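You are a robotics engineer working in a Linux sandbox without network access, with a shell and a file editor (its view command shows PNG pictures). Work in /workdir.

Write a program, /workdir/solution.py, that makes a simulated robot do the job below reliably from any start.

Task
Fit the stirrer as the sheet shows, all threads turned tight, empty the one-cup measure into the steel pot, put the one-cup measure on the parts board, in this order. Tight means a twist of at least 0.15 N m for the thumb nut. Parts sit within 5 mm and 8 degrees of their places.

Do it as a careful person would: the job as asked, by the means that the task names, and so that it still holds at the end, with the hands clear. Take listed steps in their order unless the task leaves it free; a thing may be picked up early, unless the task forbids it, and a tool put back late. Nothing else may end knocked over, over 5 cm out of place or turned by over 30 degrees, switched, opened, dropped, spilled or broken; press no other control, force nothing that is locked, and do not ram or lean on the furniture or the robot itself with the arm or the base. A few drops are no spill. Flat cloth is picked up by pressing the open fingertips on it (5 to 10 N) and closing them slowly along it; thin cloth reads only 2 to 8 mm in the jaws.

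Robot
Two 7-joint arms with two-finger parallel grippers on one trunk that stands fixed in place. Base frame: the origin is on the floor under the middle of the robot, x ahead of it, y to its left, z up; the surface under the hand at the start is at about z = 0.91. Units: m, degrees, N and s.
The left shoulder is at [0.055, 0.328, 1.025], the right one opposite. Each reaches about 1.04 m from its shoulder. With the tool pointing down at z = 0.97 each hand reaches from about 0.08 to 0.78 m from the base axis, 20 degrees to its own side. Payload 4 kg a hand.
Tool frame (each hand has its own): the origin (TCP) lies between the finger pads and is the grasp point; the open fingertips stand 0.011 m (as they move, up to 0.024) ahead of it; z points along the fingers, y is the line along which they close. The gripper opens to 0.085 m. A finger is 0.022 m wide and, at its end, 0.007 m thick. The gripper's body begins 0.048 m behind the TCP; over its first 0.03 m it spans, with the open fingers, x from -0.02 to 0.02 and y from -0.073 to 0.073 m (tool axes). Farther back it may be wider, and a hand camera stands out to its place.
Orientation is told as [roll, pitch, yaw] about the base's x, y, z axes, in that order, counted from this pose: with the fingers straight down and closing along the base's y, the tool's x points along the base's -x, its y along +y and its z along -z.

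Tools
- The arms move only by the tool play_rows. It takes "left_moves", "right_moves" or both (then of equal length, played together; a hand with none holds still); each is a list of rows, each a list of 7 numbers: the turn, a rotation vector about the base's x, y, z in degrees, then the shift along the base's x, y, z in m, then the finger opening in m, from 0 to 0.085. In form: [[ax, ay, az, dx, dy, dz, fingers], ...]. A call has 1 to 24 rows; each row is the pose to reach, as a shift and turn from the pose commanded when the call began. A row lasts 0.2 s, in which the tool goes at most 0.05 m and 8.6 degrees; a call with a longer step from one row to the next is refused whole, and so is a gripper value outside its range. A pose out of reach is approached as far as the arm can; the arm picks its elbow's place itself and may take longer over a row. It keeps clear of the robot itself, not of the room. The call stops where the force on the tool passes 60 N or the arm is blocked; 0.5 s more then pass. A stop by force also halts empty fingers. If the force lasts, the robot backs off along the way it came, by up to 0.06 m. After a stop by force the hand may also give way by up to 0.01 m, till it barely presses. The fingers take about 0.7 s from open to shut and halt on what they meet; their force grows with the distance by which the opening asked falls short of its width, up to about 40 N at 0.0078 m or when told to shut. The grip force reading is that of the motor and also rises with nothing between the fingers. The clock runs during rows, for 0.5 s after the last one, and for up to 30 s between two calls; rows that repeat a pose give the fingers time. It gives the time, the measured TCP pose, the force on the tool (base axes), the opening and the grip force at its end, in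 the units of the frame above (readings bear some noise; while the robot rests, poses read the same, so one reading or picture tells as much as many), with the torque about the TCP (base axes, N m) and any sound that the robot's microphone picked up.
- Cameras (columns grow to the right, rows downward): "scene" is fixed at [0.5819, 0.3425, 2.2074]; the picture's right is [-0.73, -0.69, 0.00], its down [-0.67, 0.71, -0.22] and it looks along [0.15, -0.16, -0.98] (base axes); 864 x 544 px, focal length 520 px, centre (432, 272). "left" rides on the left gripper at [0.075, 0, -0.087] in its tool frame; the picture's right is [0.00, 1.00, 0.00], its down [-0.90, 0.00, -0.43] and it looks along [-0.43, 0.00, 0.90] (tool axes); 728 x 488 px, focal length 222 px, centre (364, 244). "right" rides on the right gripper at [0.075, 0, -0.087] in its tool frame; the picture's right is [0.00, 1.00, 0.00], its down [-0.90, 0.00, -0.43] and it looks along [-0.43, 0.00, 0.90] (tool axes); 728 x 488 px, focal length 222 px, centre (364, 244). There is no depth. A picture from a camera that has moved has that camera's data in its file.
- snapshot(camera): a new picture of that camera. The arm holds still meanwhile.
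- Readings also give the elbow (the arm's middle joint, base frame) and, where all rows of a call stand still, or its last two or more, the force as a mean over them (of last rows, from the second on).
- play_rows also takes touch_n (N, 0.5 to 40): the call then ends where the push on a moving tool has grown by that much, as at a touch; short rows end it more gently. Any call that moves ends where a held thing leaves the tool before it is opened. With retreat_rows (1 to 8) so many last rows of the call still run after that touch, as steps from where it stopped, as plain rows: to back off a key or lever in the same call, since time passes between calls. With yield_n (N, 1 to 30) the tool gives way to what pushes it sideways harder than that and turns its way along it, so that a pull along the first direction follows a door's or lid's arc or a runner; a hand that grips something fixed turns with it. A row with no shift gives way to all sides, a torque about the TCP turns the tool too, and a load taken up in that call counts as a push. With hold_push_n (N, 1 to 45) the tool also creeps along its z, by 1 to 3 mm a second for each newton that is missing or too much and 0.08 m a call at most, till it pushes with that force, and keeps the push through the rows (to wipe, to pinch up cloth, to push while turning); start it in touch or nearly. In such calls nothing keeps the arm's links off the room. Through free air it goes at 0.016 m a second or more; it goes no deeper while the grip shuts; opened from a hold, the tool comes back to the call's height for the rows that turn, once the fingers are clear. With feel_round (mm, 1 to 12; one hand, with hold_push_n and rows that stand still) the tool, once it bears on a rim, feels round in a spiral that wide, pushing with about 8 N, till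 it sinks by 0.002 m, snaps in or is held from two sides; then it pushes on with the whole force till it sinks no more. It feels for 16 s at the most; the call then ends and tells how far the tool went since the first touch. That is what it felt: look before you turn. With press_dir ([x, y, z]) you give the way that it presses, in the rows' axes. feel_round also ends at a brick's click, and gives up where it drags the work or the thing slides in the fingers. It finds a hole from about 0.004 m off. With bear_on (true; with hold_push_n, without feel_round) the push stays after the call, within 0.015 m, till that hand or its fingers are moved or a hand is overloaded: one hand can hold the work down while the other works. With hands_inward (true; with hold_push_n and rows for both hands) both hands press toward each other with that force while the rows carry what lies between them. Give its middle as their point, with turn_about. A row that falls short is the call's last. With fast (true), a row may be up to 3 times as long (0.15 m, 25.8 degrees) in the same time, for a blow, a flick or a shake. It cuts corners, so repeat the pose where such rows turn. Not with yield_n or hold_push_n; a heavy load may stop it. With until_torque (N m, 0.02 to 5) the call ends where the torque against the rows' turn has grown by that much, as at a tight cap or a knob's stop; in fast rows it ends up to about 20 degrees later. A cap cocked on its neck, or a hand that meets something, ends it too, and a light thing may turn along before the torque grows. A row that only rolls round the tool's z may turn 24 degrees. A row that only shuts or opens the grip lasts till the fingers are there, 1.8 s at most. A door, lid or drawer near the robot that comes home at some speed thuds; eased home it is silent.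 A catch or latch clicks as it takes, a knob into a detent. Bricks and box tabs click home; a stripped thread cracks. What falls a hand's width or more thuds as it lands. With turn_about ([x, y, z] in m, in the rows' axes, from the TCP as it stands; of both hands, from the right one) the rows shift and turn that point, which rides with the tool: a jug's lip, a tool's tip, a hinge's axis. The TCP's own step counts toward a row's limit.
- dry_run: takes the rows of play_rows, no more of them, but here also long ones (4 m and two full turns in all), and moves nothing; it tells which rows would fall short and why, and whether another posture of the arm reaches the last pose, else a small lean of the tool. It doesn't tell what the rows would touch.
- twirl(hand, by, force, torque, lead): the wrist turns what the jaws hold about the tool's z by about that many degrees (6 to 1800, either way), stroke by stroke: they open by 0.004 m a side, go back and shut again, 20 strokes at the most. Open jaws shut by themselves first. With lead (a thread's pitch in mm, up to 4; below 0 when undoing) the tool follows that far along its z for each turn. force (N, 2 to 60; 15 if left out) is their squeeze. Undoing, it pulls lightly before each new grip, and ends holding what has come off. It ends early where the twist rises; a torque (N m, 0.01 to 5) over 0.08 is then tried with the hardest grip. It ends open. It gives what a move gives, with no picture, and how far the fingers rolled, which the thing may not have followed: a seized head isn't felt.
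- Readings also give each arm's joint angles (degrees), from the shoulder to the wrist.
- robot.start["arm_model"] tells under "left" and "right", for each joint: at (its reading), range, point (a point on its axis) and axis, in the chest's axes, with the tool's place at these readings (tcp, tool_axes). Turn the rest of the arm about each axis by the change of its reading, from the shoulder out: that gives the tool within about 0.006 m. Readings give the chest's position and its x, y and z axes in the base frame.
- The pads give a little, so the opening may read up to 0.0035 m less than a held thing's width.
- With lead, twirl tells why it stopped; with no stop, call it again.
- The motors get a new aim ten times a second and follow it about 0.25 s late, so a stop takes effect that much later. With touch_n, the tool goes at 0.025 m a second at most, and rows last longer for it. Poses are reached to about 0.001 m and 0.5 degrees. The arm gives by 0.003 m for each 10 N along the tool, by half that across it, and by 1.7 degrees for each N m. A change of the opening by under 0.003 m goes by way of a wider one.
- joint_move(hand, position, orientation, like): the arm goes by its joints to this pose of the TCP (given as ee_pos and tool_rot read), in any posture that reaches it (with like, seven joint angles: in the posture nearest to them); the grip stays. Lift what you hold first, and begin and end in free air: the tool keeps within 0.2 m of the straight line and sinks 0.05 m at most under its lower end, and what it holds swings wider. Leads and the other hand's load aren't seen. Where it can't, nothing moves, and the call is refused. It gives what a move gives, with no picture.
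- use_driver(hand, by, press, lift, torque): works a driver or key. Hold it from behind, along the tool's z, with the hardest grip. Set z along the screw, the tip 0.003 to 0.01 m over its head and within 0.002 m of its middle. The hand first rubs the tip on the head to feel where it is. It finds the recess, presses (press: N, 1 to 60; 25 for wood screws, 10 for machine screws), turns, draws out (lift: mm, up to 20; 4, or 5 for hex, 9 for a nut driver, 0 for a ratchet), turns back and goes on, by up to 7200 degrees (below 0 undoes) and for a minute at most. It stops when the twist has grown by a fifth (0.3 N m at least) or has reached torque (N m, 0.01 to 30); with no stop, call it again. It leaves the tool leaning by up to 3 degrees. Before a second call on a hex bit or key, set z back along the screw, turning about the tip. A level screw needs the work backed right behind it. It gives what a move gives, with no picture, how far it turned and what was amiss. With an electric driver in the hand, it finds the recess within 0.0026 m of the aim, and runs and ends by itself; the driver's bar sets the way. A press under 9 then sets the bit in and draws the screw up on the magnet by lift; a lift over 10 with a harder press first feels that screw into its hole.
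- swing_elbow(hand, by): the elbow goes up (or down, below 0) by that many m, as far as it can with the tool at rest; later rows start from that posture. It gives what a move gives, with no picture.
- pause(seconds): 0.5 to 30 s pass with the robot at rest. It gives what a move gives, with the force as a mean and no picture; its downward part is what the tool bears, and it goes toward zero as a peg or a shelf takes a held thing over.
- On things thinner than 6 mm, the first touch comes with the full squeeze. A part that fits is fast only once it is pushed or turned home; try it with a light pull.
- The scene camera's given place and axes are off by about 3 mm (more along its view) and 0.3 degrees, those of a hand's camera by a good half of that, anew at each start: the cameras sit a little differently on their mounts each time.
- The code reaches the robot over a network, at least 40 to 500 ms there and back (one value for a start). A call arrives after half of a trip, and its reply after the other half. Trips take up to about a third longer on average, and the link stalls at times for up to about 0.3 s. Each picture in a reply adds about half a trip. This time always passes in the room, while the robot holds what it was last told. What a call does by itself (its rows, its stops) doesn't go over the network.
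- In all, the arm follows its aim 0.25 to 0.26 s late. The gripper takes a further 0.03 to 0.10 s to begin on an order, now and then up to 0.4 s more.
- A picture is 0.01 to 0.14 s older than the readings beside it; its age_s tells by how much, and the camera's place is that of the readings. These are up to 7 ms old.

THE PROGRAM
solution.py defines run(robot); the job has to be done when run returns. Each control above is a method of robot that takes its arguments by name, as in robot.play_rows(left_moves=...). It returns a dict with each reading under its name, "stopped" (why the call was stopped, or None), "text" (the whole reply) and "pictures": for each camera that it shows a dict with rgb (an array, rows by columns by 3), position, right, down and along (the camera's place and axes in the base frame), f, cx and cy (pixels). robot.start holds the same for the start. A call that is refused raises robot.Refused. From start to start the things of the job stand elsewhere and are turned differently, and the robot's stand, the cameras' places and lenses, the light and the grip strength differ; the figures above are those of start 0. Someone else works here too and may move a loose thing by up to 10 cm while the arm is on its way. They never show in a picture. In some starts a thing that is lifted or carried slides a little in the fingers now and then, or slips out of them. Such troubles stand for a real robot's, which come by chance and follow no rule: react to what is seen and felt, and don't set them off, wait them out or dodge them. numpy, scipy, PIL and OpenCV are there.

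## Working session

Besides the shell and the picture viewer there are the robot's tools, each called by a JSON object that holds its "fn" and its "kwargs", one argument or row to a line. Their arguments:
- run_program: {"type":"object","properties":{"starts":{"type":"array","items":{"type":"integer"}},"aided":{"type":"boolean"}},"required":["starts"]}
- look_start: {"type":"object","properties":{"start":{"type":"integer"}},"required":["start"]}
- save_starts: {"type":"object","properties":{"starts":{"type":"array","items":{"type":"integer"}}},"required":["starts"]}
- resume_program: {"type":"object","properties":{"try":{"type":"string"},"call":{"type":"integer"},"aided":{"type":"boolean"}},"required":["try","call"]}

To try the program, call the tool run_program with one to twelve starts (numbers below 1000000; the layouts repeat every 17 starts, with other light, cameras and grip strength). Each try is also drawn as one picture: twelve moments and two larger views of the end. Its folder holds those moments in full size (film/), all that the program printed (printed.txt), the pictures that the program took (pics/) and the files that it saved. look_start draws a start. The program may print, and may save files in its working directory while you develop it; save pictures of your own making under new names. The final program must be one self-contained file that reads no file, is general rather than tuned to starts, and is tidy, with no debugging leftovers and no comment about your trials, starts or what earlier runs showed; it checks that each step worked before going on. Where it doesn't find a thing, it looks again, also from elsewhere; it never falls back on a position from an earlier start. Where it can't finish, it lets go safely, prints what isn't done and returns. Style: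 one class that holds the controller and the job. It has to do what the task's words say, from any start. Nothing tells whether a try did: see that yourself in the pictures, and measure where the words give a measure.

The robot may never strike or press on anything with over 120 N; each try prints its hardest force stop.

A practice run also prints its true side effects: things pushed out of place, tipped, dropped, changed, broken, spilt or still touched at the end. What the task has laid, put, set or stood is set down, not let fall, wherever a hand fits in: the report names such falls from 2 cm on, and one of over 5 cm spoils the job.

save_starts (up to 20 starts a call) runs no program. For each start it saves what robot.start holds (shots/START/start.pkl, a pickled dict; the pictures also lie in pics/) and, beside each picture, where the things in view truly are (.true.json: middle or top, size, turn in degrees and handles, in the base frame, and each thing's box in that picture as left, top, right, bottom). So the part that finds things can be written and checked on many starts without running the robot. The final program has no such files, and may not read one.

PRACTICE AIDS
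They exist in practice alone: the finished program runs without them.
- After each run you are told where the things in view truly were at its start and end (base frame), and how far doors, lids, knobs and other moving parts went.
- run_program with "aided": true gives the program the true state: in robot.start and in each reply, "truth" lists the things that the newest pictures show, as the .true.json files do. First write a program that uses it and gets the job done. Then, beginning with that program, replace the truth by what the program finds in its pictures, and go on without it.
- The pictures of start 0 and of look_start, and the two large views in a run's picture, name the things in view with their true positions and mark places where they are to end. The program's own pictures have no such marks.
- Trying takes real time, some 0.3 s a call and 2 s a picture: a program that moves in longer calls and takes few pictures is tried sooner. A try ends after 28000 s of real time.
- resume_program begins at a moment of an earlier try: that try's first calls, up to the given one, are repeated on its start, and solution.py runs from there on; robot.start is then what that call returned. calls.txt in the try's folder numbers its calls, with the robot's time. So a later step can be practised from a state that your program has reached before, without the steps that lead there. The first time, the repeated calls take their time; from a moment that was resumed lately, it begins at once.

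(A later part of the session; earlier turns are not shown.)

View /tmp/m0.png

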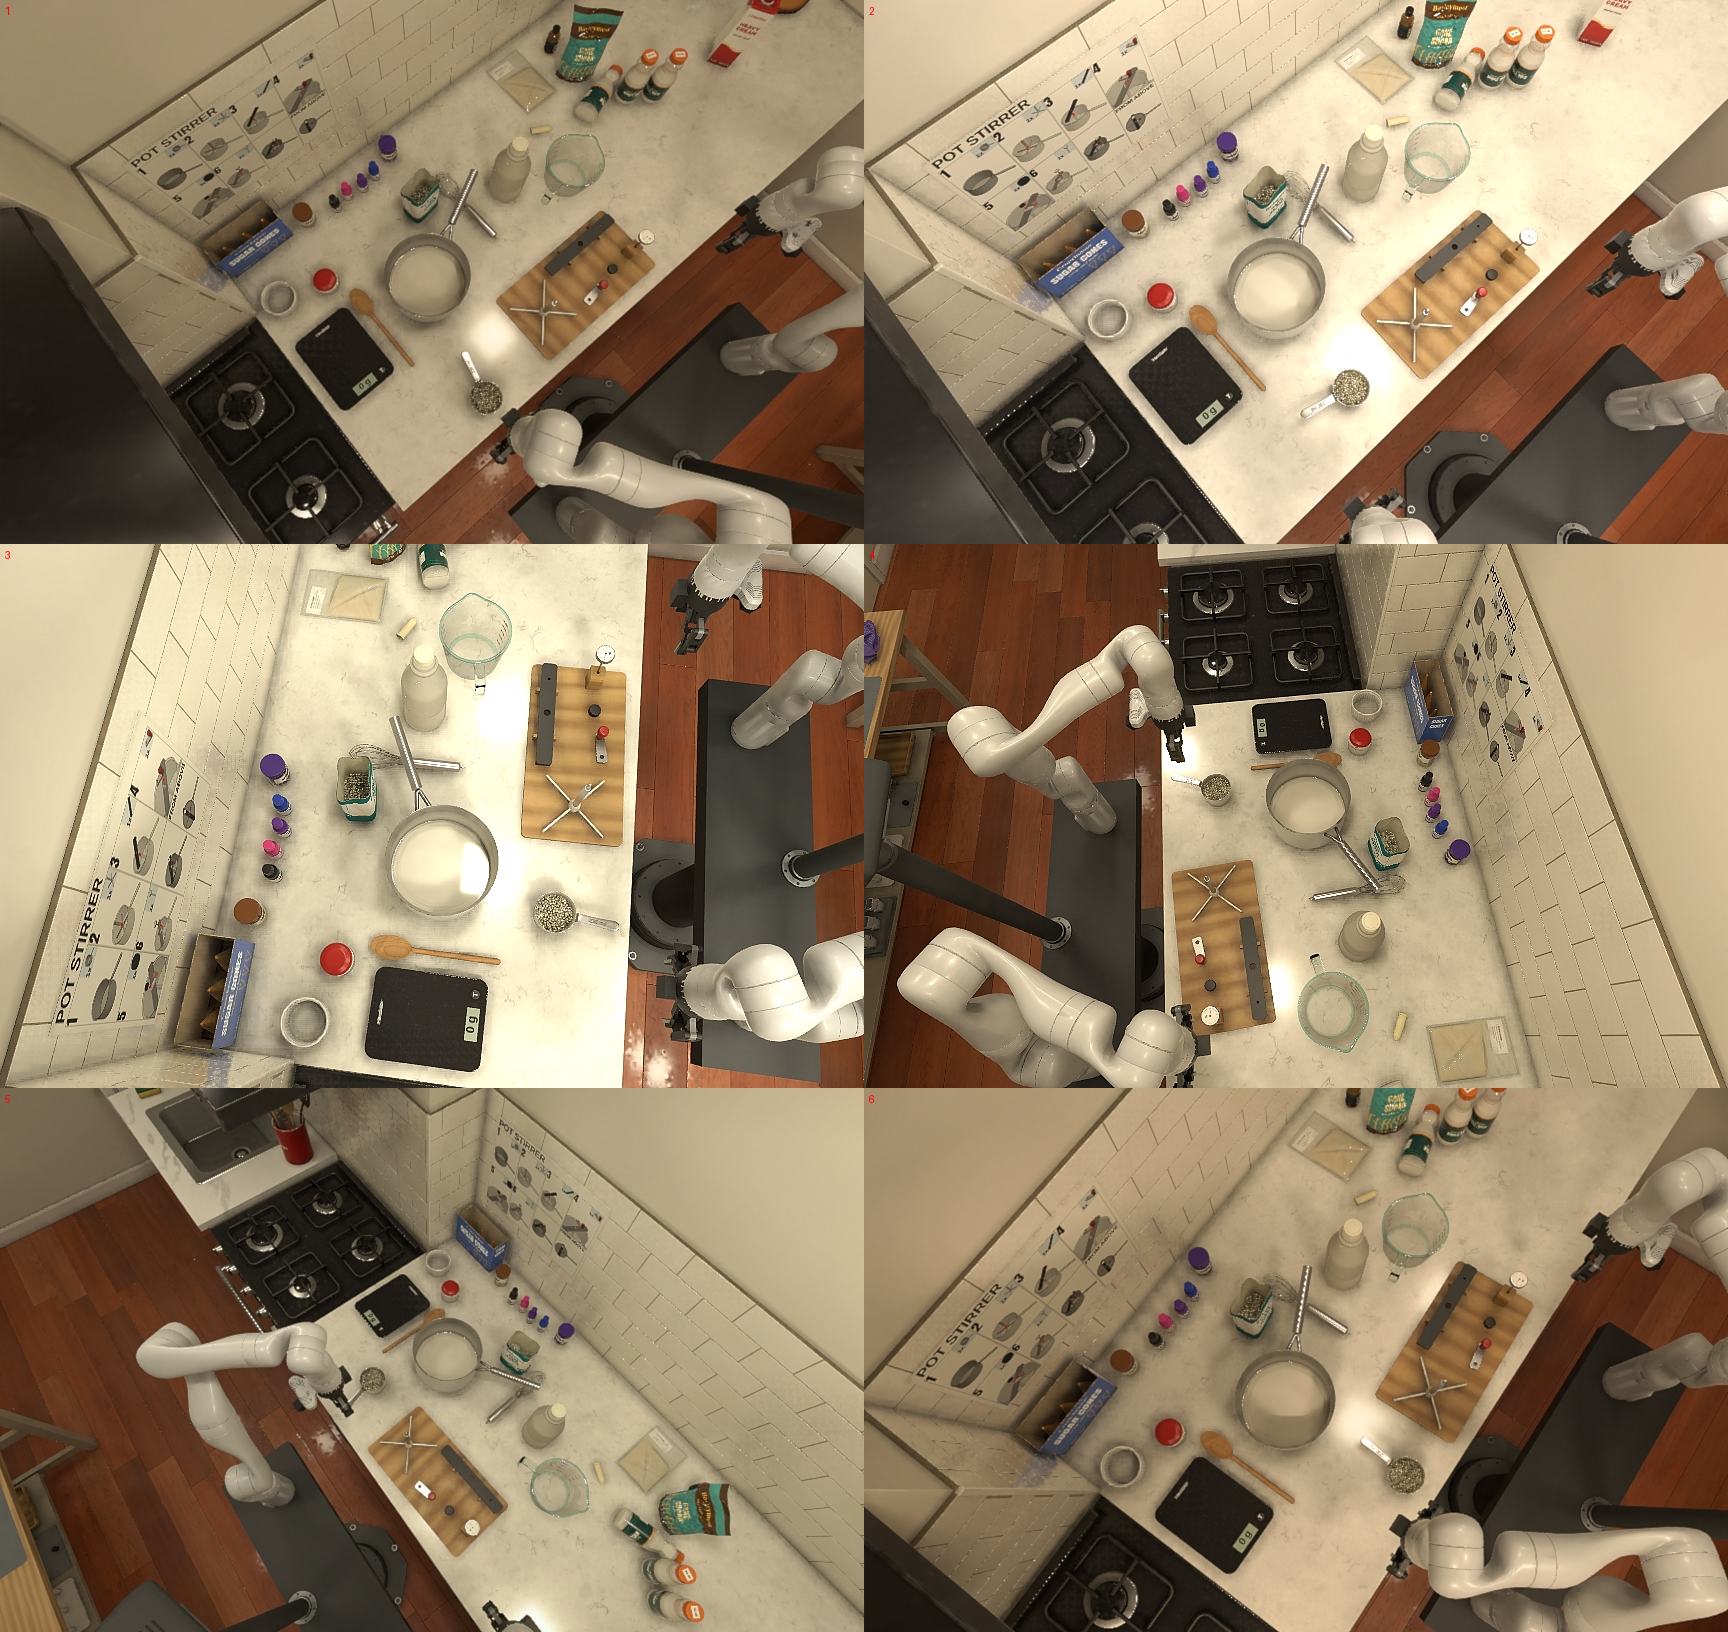

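```bash
mkdir -p /workdir/dev; cd /workdir/dev; cat > lib.py <<'EOF'
import numpy as np, cv2, pickle, json
from scipy.spatial.transform import Rotation as Rot
R0=np.diag([-1.,1.,-1.])
def rv(v): return Rot.from_rotvec(np.asarray(v,float),degrees=True).as_matrix()
def Rz(a): return rv([0,0,a])
def Ry(a): return rv([0,a,0])
def Rx(a): return rv([a,0,0])
def from_rpy(r): return Rot.from_euler('xyz',r,degrees=True).as_matrix()@R0
def to_rpy(R): return Rot.from_matrix(R@R0.T).as_euler('xyz',degrees=True)
def tool(az,tilt,roll=180):
    """fingers lean by tilt towards azimuth az; roll 180 = camera on the far/top side"""
    return Rz(az)@Ry(-tilt)@Rz(roll)@R0
def A(*x): return np.array(x,float)
class Bot:
    def __init__(s,robot):
        s.r=robot; s.last=robot.start; s.n=0
        s.cmd={h:s.pose(h) for h in('left','right')}
        s.w={h:min(0.085,s.last[h+'_gripper_width']) for h in('left','right')}
        s.log=[]
    def pose(s,h): return np.array(s.last[h+'_ee_pos']),from_rpy(s.last[h+'_tool_rot'])
    def call(s,name,**k):
        o=getattr(s.r,name)(**k)
        if 'left_ee_pos' in o: s.last=o
        return o
    def show(s,h,tag=''):
        o=s.last
        print(tag,'t',o['t'],h,o[h+'_ee_pos'],o[h+'_tool_rot'],'F',o[h+'_ft_force'],'T',o[h+'_wrist_torque'],'w',o[h+'_gripper_width'],o[h+'_finger_force'],'q',o[h+'_joint angles'],'stop',o['stopped'])
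    def move(s,h,p=None,R=None,w=None,step=0.04,ang=8,hold=0,**k):
        p0,Rs=s.cmd[h]
        p=p0 if p is None else np.array(p,float); R=Rs if R is None else R
        if w is not None: s.w[h]=w
        d=Rot.from_matrix(R@Rs.T).as_rotvec(degrees=True)
        n=int(max(1,np.ceil(np.linalg.norm(p-p0)/step),np.ceil(np.linalg.norm(d)/ang)))
        fr=list(np.arange(1,n+1)/n)+[1.]*hold; f0=0
        while fr:
            part,fr=fr[:24],fr[24:]
            rows=[[*map(float,d*(f-f0)),*map(float,(p-p0)*(f-f0)),float(s.w[h])] for f in part]
            o=s.call('play_rows',**{h+'_moves':rows},**k); f0=part[-1]
            if o['stopped']:
                s.cmd[h]=s.pose(h); return o
        s.cmd[h]=(p,R)
        pm,Rm=s.pose(h)
        if np.linalg.norm(pm-p)>0.006: s.cmd[h]=(pm,Rm); print('short',p,pm)
        return o
    def jm(s,h,p,R,like=None):
        k={} if like is None else dict(like=list(map(float,like)))
        o=s.call('joint_move',hand=h,position=list(map(float,p)),orientation=list(map(float,to_rpy(R))),**k)
        s.cmd[h]=s.pose(h); return o
    def snap(s,c,name=None):
        o=s.call('snapshot',camera=c); pic=o['pictures'][c]
        if name:
            d={k:v for k,v in o.items() if k!='pictures'}; d['pic']=pic
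            pickle.dump(d,open(name+'.pkl','wb'))
        return pic
def truth(o,name,key='centre'):
    for t in o['truth']:
        if t['name']==name and key in t: return t
EOF
cat > mk.sh <<'EOF'
#!/bin/bash
cat /workdir/dev/lib.py /workdir/dev/$1 > /workdir/solution.py
EOF
chmod +x mk.sh
cat > e1.py <<'EOF'
def run(robot):
    b=Bot(robot); h='left'
    print(type(robot.start['truth']), str(robot.start['truth'])[:300])
    p,R=b.cmd[h]
    b.move(h,p+A(0.05,0,0.08),Rz(-90)@R); 
    o=b.move(h,A(0.55,0.30,1.22),tool(0,25)); print(o['text']); print(o.keys(), o['pictures'].keys())
    b.move(h,A(0.80,0.35,1.22),tool(0,80)); b.show(h)
    b.move(h,A(1.02,0.36,1.22),tool(0,110)); b.show(h); b.snap(h,'sheet1')
    b.move(h,A(1.02,0.48,1.22),tool(0,110)); b.show(h); b.snap(h,'sheet2')
    b.move(h,A(1.02,0.24,1.22),tool(0,110)); b.show(h); b.snap(h,'sheet3')
    b.move(h,A(0.80,0.25,1.22),tool(0,70)); b.show(h)
    b.move(h,A(0.70,0.15,1.12),tool(0,30)); b.show(h); b.snap(h,'pot1')
    b.move(h,A(0.60,0.15,1.10),tool(0,30)); b.show(h); b.snap(h,'pot2')
    b.move(h,A(0.516,-0.01,1.10),tool(-30,30)); b.show(h); b.snap(h,'pad1')
    b.move(h,A(0.516,-0.01,1.06),tool(-30,30)); b.show(h); b.snap(h,'pad2')
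    b.move(h,A(0.516,-0.01,1.12),tool(-30,30))
    b.move(h,A(0.46,-0.17,1.12),tool(-45,30))
    b.move(h,A(0.46,-0.17,0.99),tool(-45,30)); b.show(h); b.snap(h,'crank1')
    b.move(h,A(0.57,-0.20,0.99),tool(-45,30)); b.show(h); b.snap(h,'bridge1')
    b.move(h,A(0.57,-0.20,1.15),tool(-45,30))
    b.move(h,A(0.47,-0.28,1.08),tool(-55,40)); b.show(h); b.snap(h,'therm1')
EOF
./mk.sh e1.py
```

```text
(no output)
```

{"fn": "run_program", "kwargs": {
  "starts": [0],
  "aided": true
}}

```text
start 0: the program ran to its end; ended at 46 s after 27 calls; force stops 0; side effects: none; picture: runs/002_start0/film.png
truly, at the start (base frame, m): stirring paddle middle [0.516, -0.01, 0.992], turned -48.0 degrees; stirrer bridge middle [0.576, -0.21, 0.934], turned -93.0 degrees; crank arm middle [0.458, -0.146, 0.94], turned -85.0 degrees; milk thermometer middle [0.474, -0.3, 0.98], turned -93.0 degrees; thumb nut middle [0.471, -0.228, 0.926], turned -93.0 degrees; one-cup measure middle [0.479, 0.244, 0.936], turned 26.0 degrees; steel pot middle [0.811, 0.066, 1.0], turned -64.0 degrees; parts board top [0.51, -0.135, 0.918], turned -93.0 degrees; parts board middle [0.51, -0.135, 0.939], turned -93.0 degrees; kitchen scale tare button middle [0.674, 0.38, 0.929], slid to -0.0 (shut 0.0, open 0.002); cooker oven dial middle [0.39, 0.63, 0.833], turned to 0.0 degrees (shut 0.0, open 260.0); glass measuring jug middle [0.757, -0.323, 0.968], turned -78.0 degrees; top left drawer unit drawer middle [0.622, 0.222, 0.779], slid to 0.0 (shut 0.0, open 0.475); kitchen scale middle [0.76, 0.435, 0.919], turned -90.0 degrees
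truly, at the end (base frame, m): stirring paddle middle [0.516, -0.01, 0.992], turned -48.0 degrees; stirrer bridge middle [0.576, -0.21, 0.934], turned -93.0 degrees; crank arm middle [0.458, -0.146, 0.94], turned -85.0 degrees; milk thermometer middle [0.474, -0.3, 0.98], turned -93.0 degrees; thumb nut middle [0.471, -0.228, 0.926], turned -93.0 degrees; one-cup measure middle [0.479, 0.244, 0.936], turned 26.0 degrees; steel pot middle [0.811, 0.066, 1.0], turned -64.0 degrees; parts board top [0.51, -0.135, 0.918], turned -93.0 degrees; parts board middle [0.51, -0.135, 0.939], turned -93.0 degrees; glass measuring jug middle [0.757, -0.323, 0.968], turned -78.0 degrees; glass milk bottle middle [0.849, -0.198, 1.036], turned -90.0 degrees; milk bottle cap middle [0.849, -0.198, 1.158], turned -90.0 degrees; short whisk middle [0.87, -0.072, 0.937], turned 2.0 degrees
truly, parts that move: kitchen scale tare button slides from 0 (shut) to 2 (open) mm: -0 at the start, -0 to -0 on the way, -0 at the end; cooker oven dial turns from 0 (shut) to 260 (open) degrees: 0 at the start, 0 to 0 on the way, 0 at the end; top left drawer unit drawer slides from 0 (shut) to 475 (open) mm: 0 at the start, 0 to 0 on the way, 0 at the end; dial turns from 0 (shut) to 355 (open) degrees: 0 at the start, 0 to 0 on the way, 0 at the end
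sition', 'chest axes', 'truth', 'pictures']) dict_keys([])
 t 10.8 left [0.7991, 0.3514, 1.2217] [-0.2, 80.0, 179.9] F [0.1, -0.4, -0.4] T [-0.03, 0.02, 0.03] w 0.085 0.0 q [-155.5, -26.8, -135.4, 94.2, -134.1, 26.9, 121.2] stop None
short [1.02 0.36 1.22] [0.9873 0.3602 1.2207]
 t 13.8 left [0.9873, 0.3602, 1.2207] [180.0, 74.7, -0.1] F [0.6, -0.4, 0.5] T [-0.01, 0.03, 0.04] w 0.085 0.1 q [-175.2, -56.2, -156.8, 59.2, -175.5, 40.5, 155.9] stop None
short [1.02 0.48 1.22] [1.0033 0.4298 1.2248]
 t 16.2 left [1.0033, 0.4298, 1.2248] [-179.2, 72.7, 0.3] F [0.2, 0.1, 0.3] T [-0.01, -0.01, 0.0] w 0.085 0.0 q [-175.4, -64.7, -133.5, 50.1, -175.4, 41.9, 132.1] stop None
short [1.02 0.24 1.22] [1.0073 0.3904 1.2281]
 t 19.1 left [1.0073, 0.3904, 1.2281] [-179.2, 72.5, 0.1] F [0.1, 0.0, -0.1] T [0.01, 0.01, 0.01] w 0.085 0.1 q [-175.3, -62.0, -144.9, 50.4, -175.5, 39.7, 143.5] stop None
 t 23.1 left [0.8022, 0.2496, 1.2178] [-0.1, 70.1, 179.8] F [0.0, 0.4, 0.1] T [-0.04, 0.01, -0.04] w 0.085 0.0 q [-166.7, -22.2, -170.7, 85.0, -135.8, -4.6, 131.0] stop None
 t 25.6 left [0.7031, 0.1517, 1.1171] [0.1, 30.2, 179.7] F [0.0, -0.9, 0.5] T [0.01, 0.0, 0.01] w 0.085 0.1 q [-160.7, -29.0, -176.4, 62.6, -172.7, -59.6, 161.6] stop None
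 t 28.6 left [0.6025, 0.1501, 1.0995] [0.1, 30.0, -179.9] F [-0.3, 0.2, 0.9] T [0.02, 0.0, -0.02] w 0.085 0.0 q [-147.7, -16.9, -165.3, 84.5, -173.3, -50.8, 157.7] stop None
 t 31.3 left [0.5161, -0.0116, 1.101] [-1.6, 30.4, 149.9] F [-1.4, -0.7, -0.1] T [0.04, 0.01, 0.01] w 0.085 0.0 q [-138.6, -15.0, -174.4, 86.7, -175.5, -48.5, 171.1] stop None
 t 33.6 left [0.516, -0.0111, 1.0604] [-1.5, 30.4, 150.0] F [-0.1, -0.5, 0.6] T [0.01, -0.01, -0.02] w 0.085 0.1 q [-137.9, -16.4, -173.4, 92.4, -175.8, -41.3, 171.0] stop None
short [ 0.46 -0.17  1.12] [ 0.4893 -0.0859  1.1178]
 t 40.1 left [0.4563, -0.1707, 0.9908] [-1.8, 30.2, 134.6] F [0.4, 0.2, 0.1] T [0.02, 0.0, 0.01] w 0.085 0.1 q [-125.1, -28.7, -175.5, 86.9, -175.2, -34.7, 170.2] stop None
short [ 0.57 -0.2   0.99] [ 0.4566 -0.1703  0.9912]
 t 42.0 left [0.4566, -0.1703, 0.9912] [-1.7, 30.3, 134.7] F [-0.9, -0.5, -0.1] T [-0.03, -0.03, 0.02] w 0.085 0.1 q [-125.2, -28.6, -175.5, 86.9, -175.3, -34.6, 170.2] stop None
short [ 0.57 -0.2   1.15] [ 0.4873 -0.1781  1.0381]
short [ 0.47 -0.28  1.08] [ 0.4783 -0.2114  1.0526]
 t 45.4 left [0.4783, -0.2114, 1.0526] [-3.3, 34.1, 131.7] F [0.3, 0.1, -0.9] T [0.05, -0.01, 0.0] w 0.085 0.1 q [-124.8, -29.9, -176.3, 75.0, -174.3, -41.5, 171.7] stop None
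```

```bash
cd /workdir; ls runs/002_start0 runs/002_start0/pics; head -c 1500 runs/002_start0/printed.txt; cat runs/002_start0/calls.txt | cut -c1-200 | head; cat > dev/v.py <<'EOF'
import sys,pickle,numpy as np,cv2
# usage: v.py out scale cols  file[:x0,y0,x1,y1] ...
out,sc,cols=sys.argv[1],float(sys.argv[2]),int(sys.argv[3]); ims=[]
for a in sys.argv[4:]:
    f,*c=a.split(':')
    im=pickle.load(open(f,'rb'))['pic']['rgb'][:,:,::-1] if f.endswith('pkl') else cv2.imread(f)
    if c:
        x0,y0,x1,y1=map(int,c[0].split(',')); im=im[y0:y1,x0:x1]
        if len(c)>1: im=im[::-1,::-1]
    im=cv2.resize(np.ascontiguousarray(im),None,fx=sc,fy=sc,interpolation=cv2.INTER_CUBIC if sc>1 else cv2.INTER_AREA)
    cv2.putText(im,f.split('/')[-1][:-4],(3,12),0,0.45,(0,0,255),1); ims.append(im)
H=max(i.shape[0] for i in ims);W=max(i.shape[1] for i in ims)
M=np.zeros((H*((len(ims)+cols-1)//cols),W*cols,3),np.uint8)
for j,i in enumerate(ims): M[j//cols*H:j//cols*H+i.shape[0],j%cols*W:j%cols*W+i.shape[1]]=i
cv2.imwrite(out,M)
EOF
cd runs/002_start0; python3 ../../dev/v.py /tmp/a.png 1 2 sheet1.pkl sheet2.pkl pot1.pkl pot2.pkl pad2.pkl crank1.pkl
```

```text
runs/002_start0:
bridge1.pkl
calls.txt
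crank1.pkl
film
film.png
pad1.pkl
pad2.pkl
pics
pot1.pkl
pot2.pkl
printed.txt
sheet1.pkl
sheet2.pkl
sheet3.pkl
solution.py
therm1.pkl

runs/002_start0/pics:
000_left.json
000_left.png
000_right.json
000_right.png
000_scene.json
000_scene.png
007_left.json
007_left.png
009_left.json
009_left.png
011_left.json
011_left.png
016_left.json
016_left.png
018_left.json
018_left.png
021_left.json
021_left.png
023_left.json
023_left.png
028_left.json
028_left.png
030_left.json
030_left.png
034_left.json
034_left.png
<class 'list'> [{'name': 'stirring paddle', 'centre': [0.516, -0.01, 0.992], 'size': [0.174, 0.174, 0.148], 'yaw': -48.0, 'tilt': 0, 'foot_top_z': [0.918, 1.066]}, {'name': 'stirrer bridge', 'centre': [0.576, -0.21, 0.934], 'size': [0.236, 0.034, 0.02], 'yaw': -93.0, 'tilt': 0, 'foot_top_z': [0.924, 0.944]}, {'nam
t: 6.6
left_ee_pos: [0.5493, 0.2986, 1.221]
left_tool_rot: [0.2, 25.0, 179.8]
left_ft_force: [-0.2, -1.0, 0.0]
left_wrist_torque: [0.0, -0.01, 0.05]
left_gripper_width: 0.085
left_finger_force: 0.1
left_joint angles: [-141.4, -10.3, -132.1, 71.1, -11.2, 77.1, 7.5]
left_elbow: [0.1113, 0.2661, 1.4378]
right_ee_pos: [0.3735, -0.3357, 1.129]
right_tool_rot: [0.1, 0.0, 0.0]
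right_ft_force: [-0.9, 0.1, 0.1]
right_wrist_torque: [-0.02, -0.01, 0.0]
right_gripper_width: 0.0853
right_finger_force: 0.0
right_joint angles: [-108.3, -18.8, -79.3, 89.9, -18.5, 93.6, -151.6]
right_elbow: [0.0924, -0.1919, 1.4231]
left joints allow a turn about the tool's z of: [170.0, -210.0]
chest position: [-0.0003, 0.0001, 1.0248]
chest axes: [[1.0, 0.0, 0.0], [0.0, 1.0, 0.0], [0.0, 0.0, 1.0]]
dict_keys(['stopped', 'text', 't', 'left_ee_pos', 'left_tool_rot', 'left_ft_force', 'left_wrist_torque', 'left_gripper_width', 'left_finger_force', 'left_joint angles', 'left_elbow', 'right_ee_pos', 'right_tool_rot', 'right_ft_force', 'right_wrist_torque', 'right_gripper_width', 'right_finger_force', 'right_joint angles', 'right_elbow', "left joints allow a turn about the tool's z of", 'chest position', 1 3.2 s play_rows
2 6.6 s play_rows
3 10.8 s play_rows
4 13.8 s play_rows
5 14.3 s snapshot
6 16.2 s play_rows
7 16.6 s snapshot
8 19.1 s play_rows
9 19.5 s snapshot
10 23.1 s play_rows
```

View /tmp/a.png

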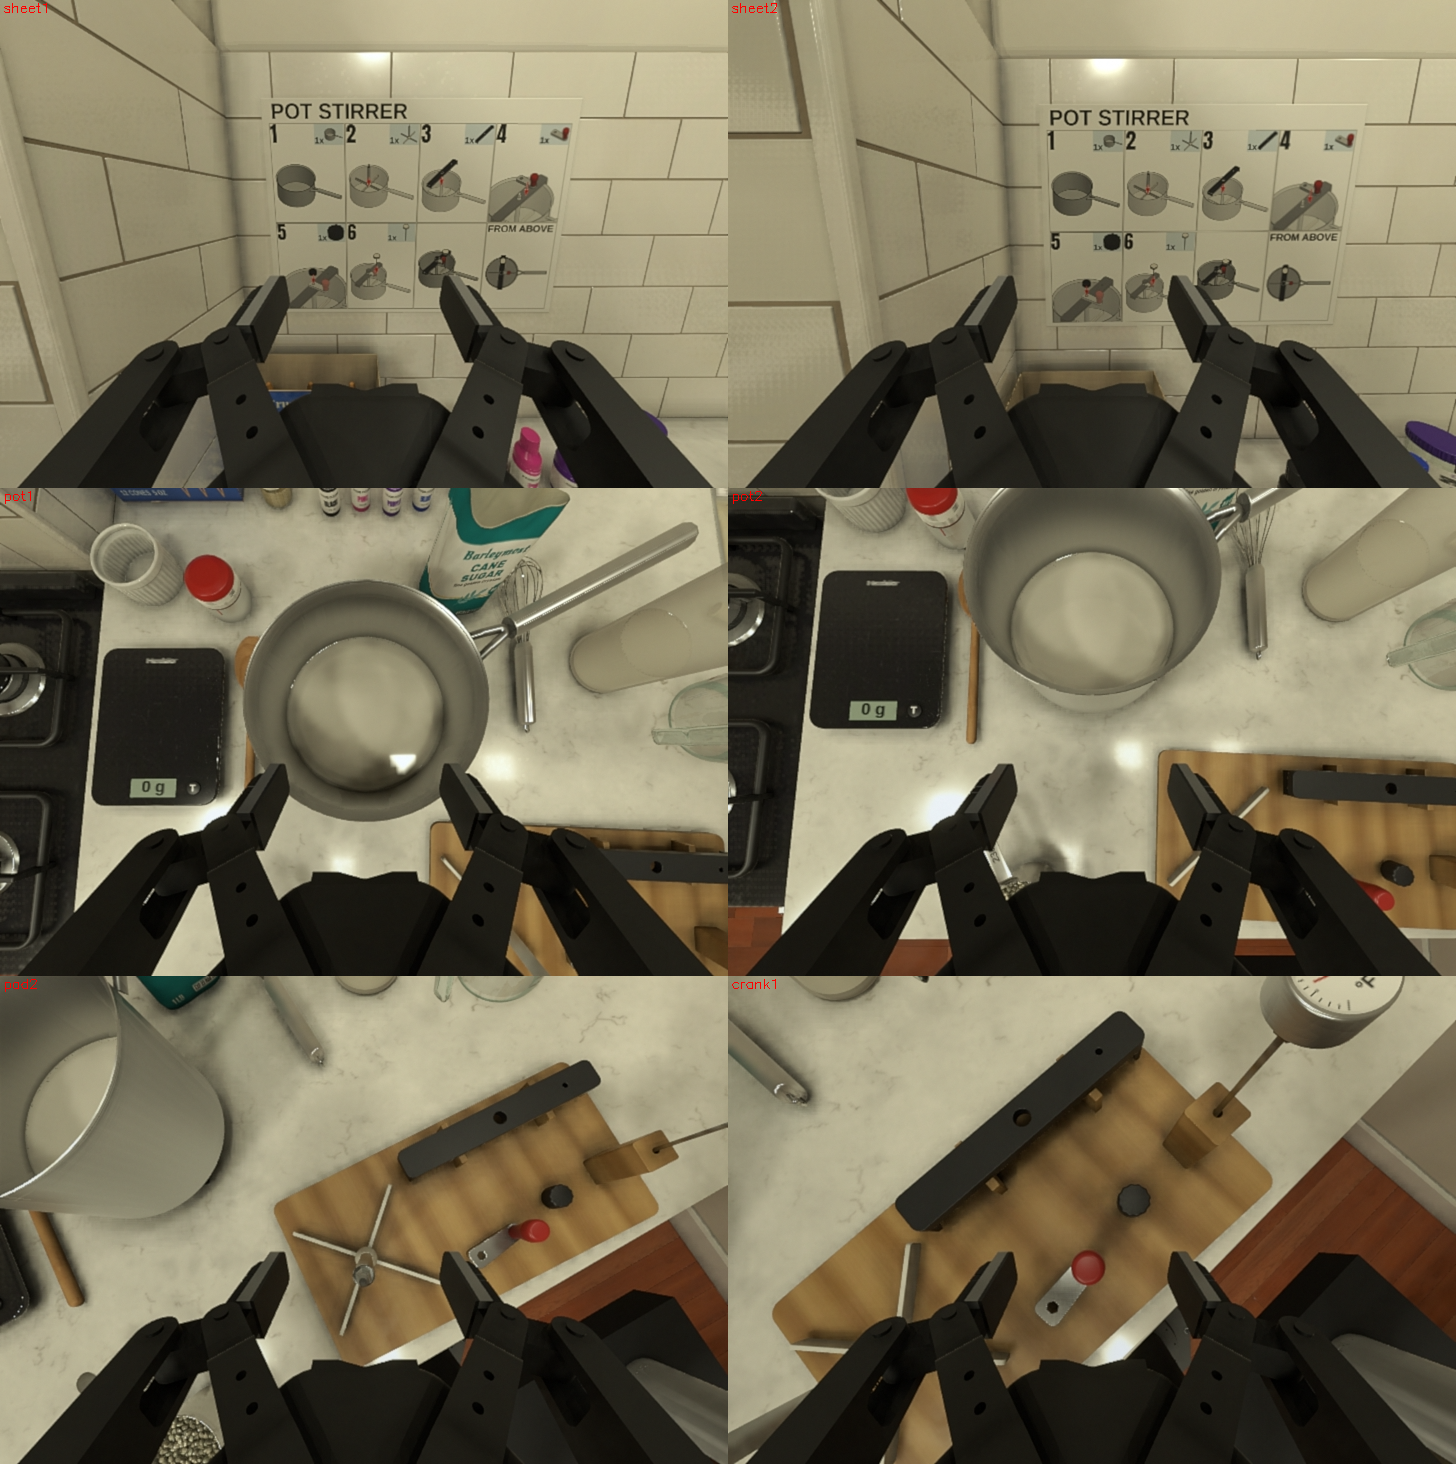

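```bash
cd /workdir/runs/002_start0; python3 ../../dev/v.py /tmp/a.png 4.5 1 sheet2.pkl:310,95,645,330;  python3 ../../dev/v.py /tmp/b.png 4 2 crank1.pkl:290,190,450,370 pad2.pkl:280,195,450,370 crank1.pkl:150,130,340,280 crank1.pkl:440,0,660,200
```

```text
(no output)
```

View /tmp/a.png

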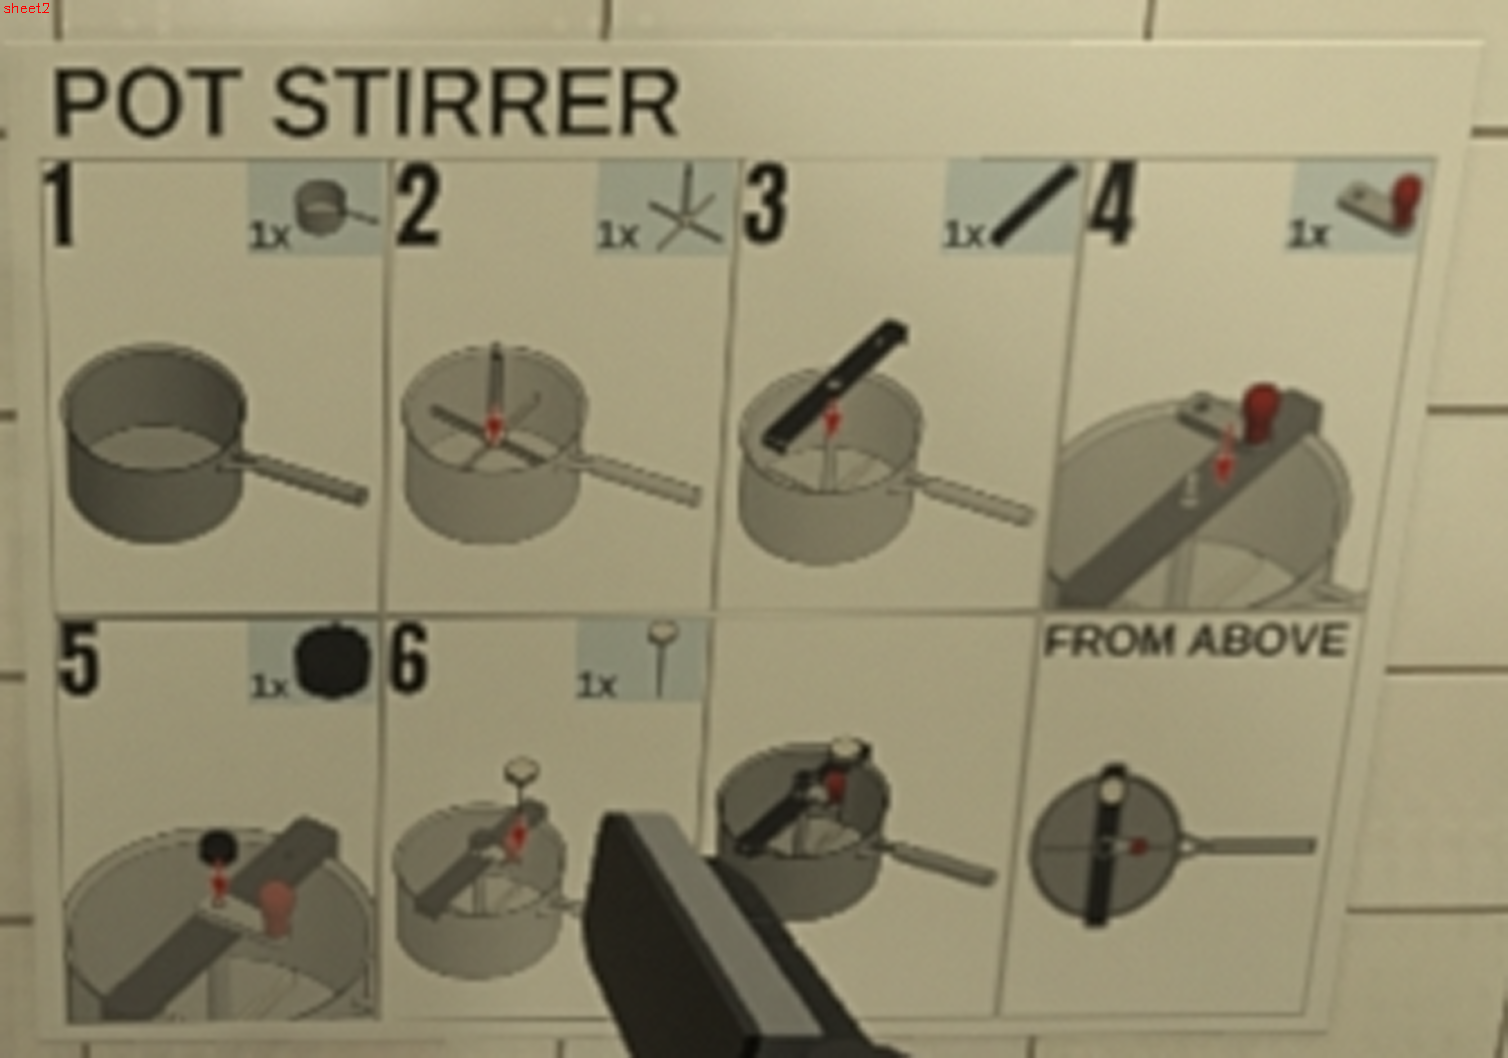

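View /tmp/b.png

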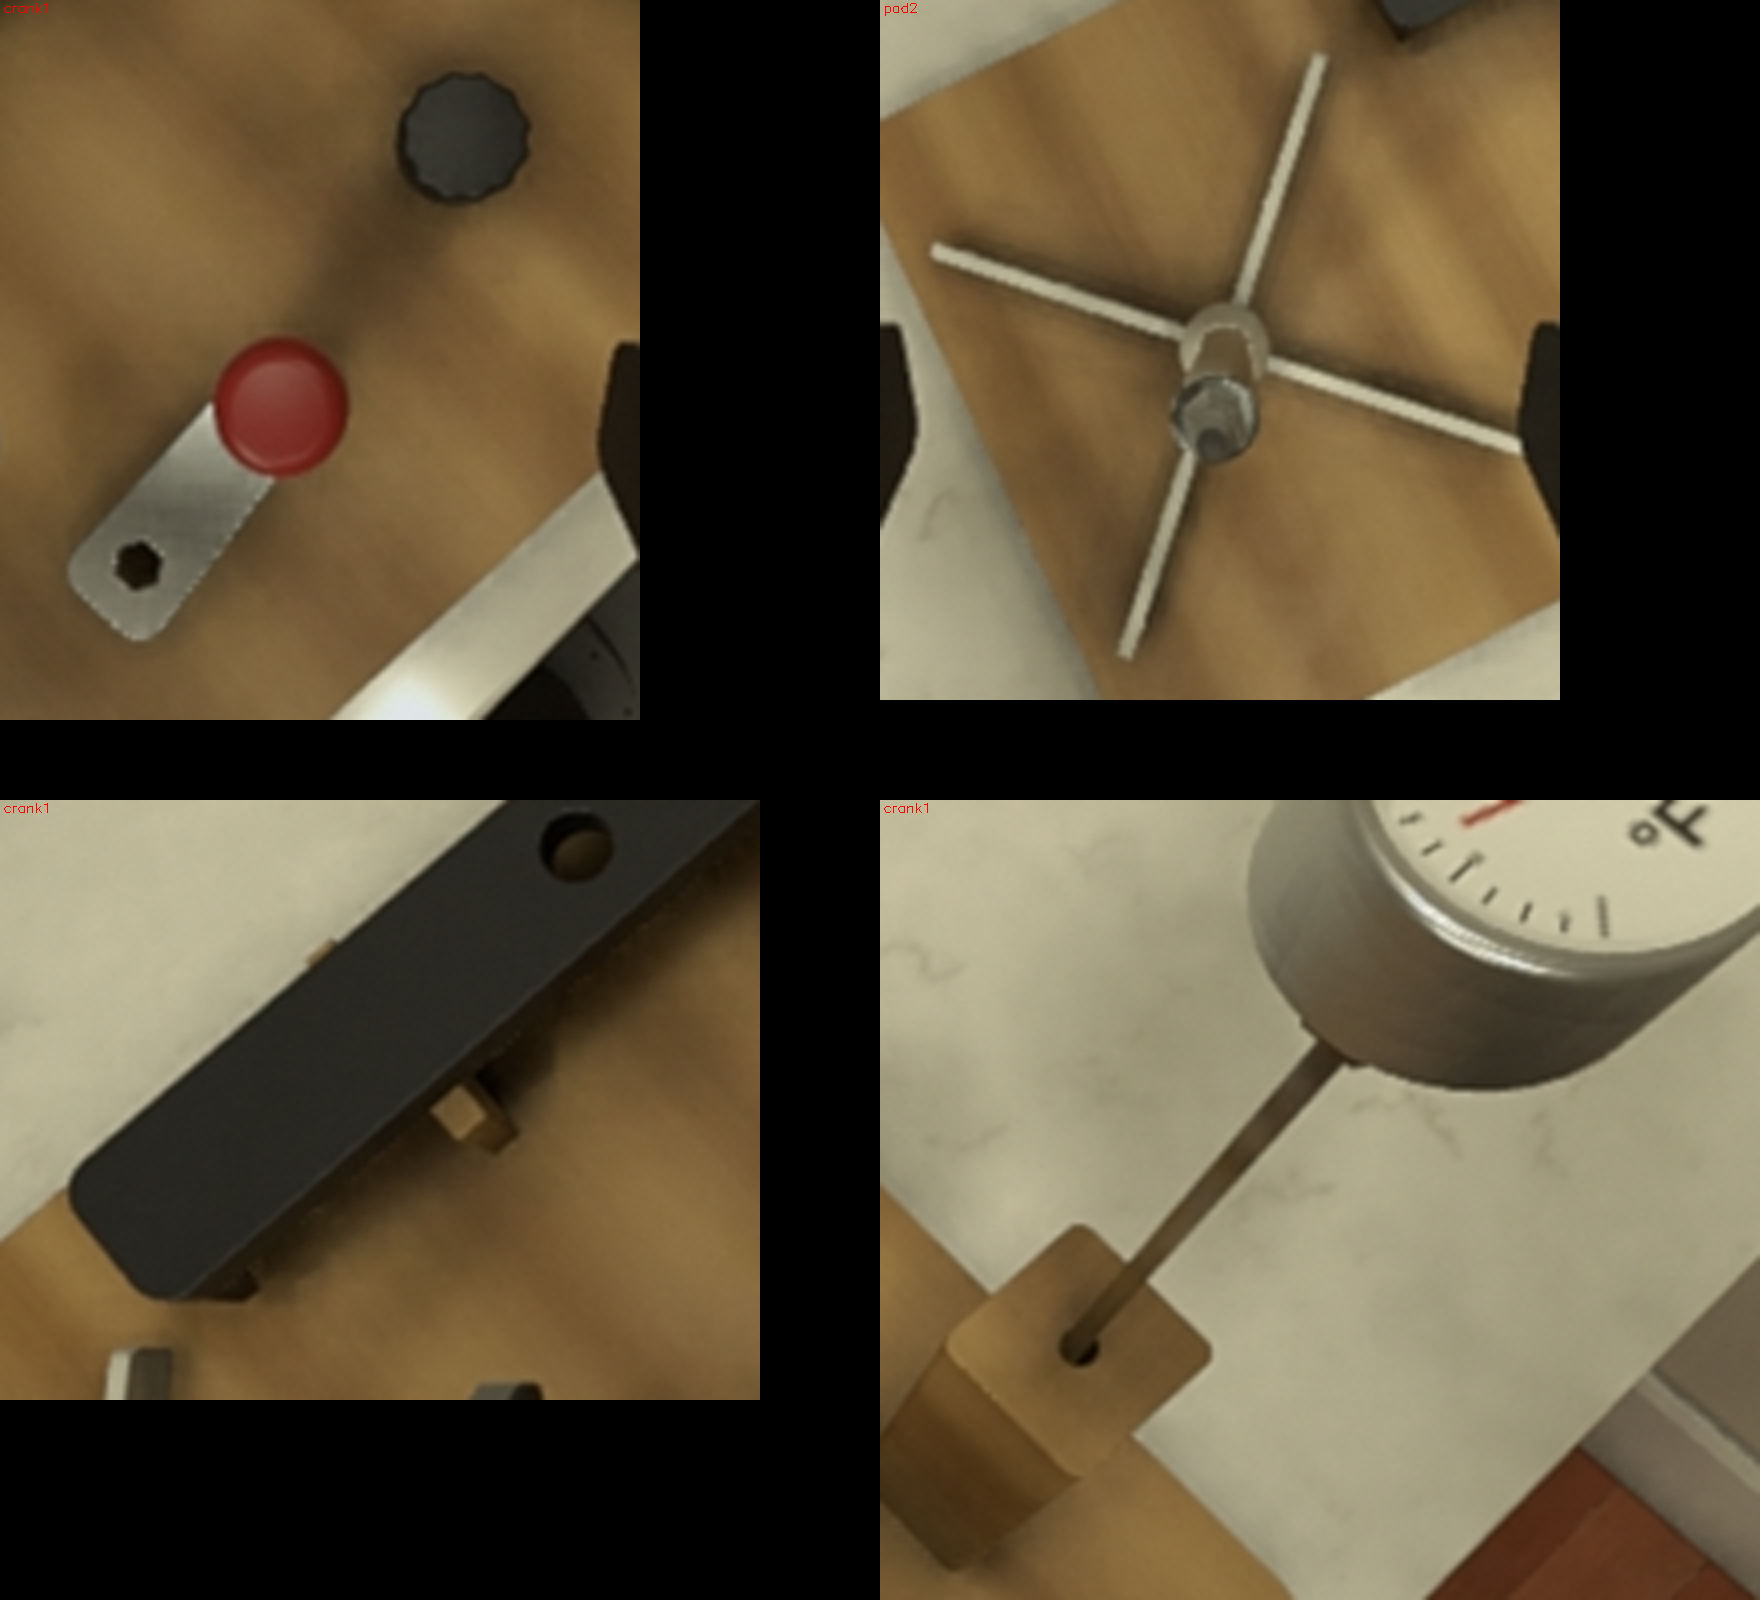

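```bash
cd /workdir/dev; cat >> lib.py <<'EOF'
class Kin:
    def __init__(s,start,h):
        m=start['arm_model'][h]; c=np.array(start['chest position'])
        s.at=np.array(m['at']); s.lo,s.hi=np.array(m['range']).T
        s.pt=np.array(m['point'])+c; s.ax=np.array(m['axis']); s.ax/=np.linalg.norm(s.ax,axis=1)[:,None]
        s.tcp=np.array(m['tcp'])+c; s.R=from_rpy(start[h+'_tool_rot'])
    def fk(s,q):
        Rs=Rot.from_rotvec(s.ax*np.radians(np.array(q)-s.at)[:,None]).as_matrix()
        R=np.eye(3); t=np.zeros(3); P=[];W=[]
        for i in range(7):
            P.append(R@s.pt[i]+t); W.append(R@s.ax[i])
            t=t+R@(s.pt[i]-Rs[i]@s.pt[i]); R=R@Rs[i]
        return R@s.tcp+t,R@s.R,np.array(P),np.array(W)
    def ik(s,p,R,q0,pref=None,it=80):
        q=np.array(q0,float)
        for k in range(it):
            pp,RR,P,W=s.fk(q)
            e=np.r_[p-pp,0.3*Rot.from_matrix(R@RR.T).as_rotvec()]
            J=np.vstack([np.cross(W,pp-P).T,0.3*W.T])
            Ji=J.T@np.linalg.inv(J@J.T+1e-4*np.eye(6))
            d=Ji@e
            if pref is not None and k<it-15: d+=0.3*(np.eye(7)-Ji@J)@np.radians(pref-q)
            d*=min(1,0.3/max(1e-9,abs(d).max()))
            q=np.clip(q+np.degrees(d),s.lo+1,s.hi-1)
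        return q,np.linalg.norm(e)
EOF
cat > k1.py <<'EOF'
from lib import *
st=pickle.load(open('../shots/0/start.pkl','rb'))
np.set_printoptions(precision=3,suppress=True,linewidth=200)
K=Kin(st,'left')
print(K.fk([-141.4, -10.3, -132.1, 71.1, -11.2, 77.1, 7.5])[0])
def sols(K,p,R,n=60):
    rng=np.random.default_rng(0); out=[]
    for i in range(n):
        q0=rng.uniform(K.lo,K.hi); q,e=K.ik(p,R,q0,it=50)
        if e<1e-3:
            out.append(np.r_[q,K.fk(q)[2][3]])
    return sorted(out,key=lambda x:x[0])
for p,R in [(A(.47,-.228,.95),tool(-53,40)),(A(.819,.152,1.08),tool(-13,40))]:
    print(p)
    for s in sols(K,p,R):
        if s[-1]>1.1: print(np.round(s[:7]),s[7:])
EOF
python3 k1.py
```

```text
[0.549 0.298 1.221]
[ 0.47  -0.228  0.95 ]
[-138.  -35.  165.   92. -151.  -15.  157.] [0.228 0.156 1.369]
[-133.  -35.  174.   92.    8.   14.   -5.] [0.208 0.142 1.371]
[-123.  -35. -171.   91.  156.  -16. -157.] [0.176 0.118 1.37 ]
[ -91.  -54. -108.   90.  -87.   50.   60.] [ 0.052 -0.013  1.268]
[ -88.  -66.  -89.   90.   81.  -67. -122.] [ 0.036 -0.057  1.19 ]
[ 16.  64. -84.  90. -81. -61. 119.] [0.424 0.235 1.213]
[  18.   79. -103.   90.  -68.  -80.  124.] [0.456 0.217 1.109]
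[ 20.  51. -63.  90. -95. -43. 119.] [0.368 0.227 1.292]
[  30.   42.  -41.   90. -112.  -28.  126.] [0.303 0.2   1.343]
[ 33.  39. -34.  90.  60.  24. -50.] [0.284 0.19  1.352]
[ 49.  35.  -7.  91.  18.  15. -16.] [0.22  0.151 1.37 ]
[ 50.  35.  -6.  91.  15.  15. -13.] [0.217 0.149 1.37 ]
[ 52.  35.  -4.  91.  10.  14. -10.] [0.213 0.146 1.371]
[56. 35.  3. 91. -4. 14.  3.] [0.199 0.136 1.371]
[  94.   77.  106.   93.   71.  -81. -126.] [ 0.045 -0.082  1.111]
[ 95.  60.  83.  93. -94.  58.  59.] [ 0.041 -0.036  1.232]
[0.819 0.152 1.08 ]
[-172.  -40.  174.   57.    4.   44.   -0.] [0.322 0.274 1.349]
[-165.  -40. -170.   56.  -12.   45.    8.] [0.315 0.242 1.348]
[-144.  -72.  -63.   55. -112.   89.   30.] [0.38  0.089 1.152]
[-144.  -71.  -64.   55.   70.  -88. -149.] [0.377 0.087 1.158]
[-12.  63. -93.  55.  91.  73. -34.] [0.423 0.417 1.22 ]
[ -11.   57.  -78.   55. -102.  -65.  147.] [0.401 0.41  1.257]
[ -10.   69. -105.   55.  -78.  -80.  147.] [0.44  0.414 1.185]
[ -10.   70. -109.   55.  -74.  -83.  147.] [0.445 0.411 1.173]
[  2.  42. -26.  56.  26.  46. -14.] [0.339 0.326 1.339]
[  5.  41. -18.  56.  18.  45. -10.] [0.333 0.31  1.344]
[   9.   40.  -10.   56. -169.  -44.  174.] [0.328 0.295 1.347]
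[12. 40. -3. 56.  3. 44. -2.] [0.324 0.28  1.349]
[  18.   40.   11.   57.  169.  -45. -174.] [0.317 0.251 1.348]
[ 18.  40.  12.  57. -11.  45.   6.] [0.317 0.25  1.348]
[ 23.  40.  22.  57. -22.  46.  12.] [0.313 0.228 1.345]
[  35.   45.   52.   58.  130.  -53. -155.] [0.312 0.165 1.318]
[  37.   75.  125.   58. -117.   93.   28.] [0.392 0.095 1.132]
[  38.   74.  123.   58. -116.   92.   29.] [0.389 0.093 1.136]
[  41.   67.  108.   58.   78.  -83. -148.] [0.365 0.085 1.181]
[  42.   64.  101.   58.   85.  -79. -147.] [0.354 0.087 1.202]
[ 42.  57.  85.  58. -80.  69.  33.] [0.333 0.102 1.249]
[166. -68.  76.  58. 100.  80. -33.] [0.438 0.415 1.188]
[167. -70.  72.  58. -76. -82. 147.] [0.444 0.412 1.177]
[ 167.  -51.  116.   58. -118.  -57.  151.] [0.376 0.388 1.296]
[173. -79.  48.  58. -53. -96. 153.] [0.47  0.373 1.108]
```

```bash
cd /workdir/dev; cat > e2.py <<'EOF'
def run(robot):
    b=Bot(robot); h='left'; K=Kin(robot.start,h); KR=Kin(robot.start,'right')
    p,R=A(0.55,0.25,1.22),tool(-10,30)
    q,e=K.ik(p,R,[10,10,0,80,0,50,0],pref=A(10,10,0,80,0,50,0)); print(q,e)
    o=b.jm(h,p,R,q); print(o['text'])
    # cup
    b.move(h,A(0.479,0.244,1.02),tool(-10,30)); b.show(h); b.snap(h,'cup1')
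    b.move(h,A(0.479,0.244,1.15),tool(-10,30))
    b.move(h,A(0.516,-0.01,1.12),tool(-36,40)); b.show(h)
    b.move(h,A(0.516,-0.01,1.01),tool(-36,40)); b.show(h); b.snap(h,'pad1')
    b.move(h,A(0.50,-0.0,1.01),tool(-36,40)); b.show(h); b.snap(h,'pad2')
    b.move(h,A(0.516,-0.01,1.01),tool(-36,40),)
    b.move(h,w=0.0,hold=5); b.show(h); b.snap(h,'pad3')
    b.move(h,A(0.516,-0.01,1.13)); b.show(h)
    b.move(h,A(0.55,-0.0,1.16),tool(-20,40)); b.show(h)
    # right camera from the side
    p,R=A(0.55,-0.13,1.14),tool(70,75)
    q,e=KR.ik(p,R,[-10,10,0,80,0,50,0]); print(q,e)
    for z,dx in[(1.14,0)]:
        try:
            o=b.jm('right',p,R,q); b.show('right'); b.snap('right','side1')
        except robot.Refused as e: print(e)
    b.move('right',A(0.55,-0.05,1.14)); b.show('right'); b.snap('right','side2')
    b.move('right',A(0.55,-0.2,1.14)); 
    b.move(h,A(0.55,0.0,1.30)); b.snap('right','side3')
    b.move('right',A(0.45,-0.35,1.2)); 
    b.move(h,A(0.769,0.152,1.25),tool(-10,40)); b.show(h); b.snap(h,'over1')
    b.move(h,A(0.769,0.152,1.05));b.show(h); b.snap(h,'over2')
    b.move(h,A(0.769,0.152,0.98),touch_n=4,step=0.01);b.show(h)
    b.move(h,w=0.085,hold=5); b.show(h); b.snap(h,'over3')
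    b.move(h,A(0.769,0.152,1.15));b.show(h); o=b.snap(h,'over4'); print(b.last['truth'])
EOF
./mk.sh e2.py
```

```text
(no output)
```

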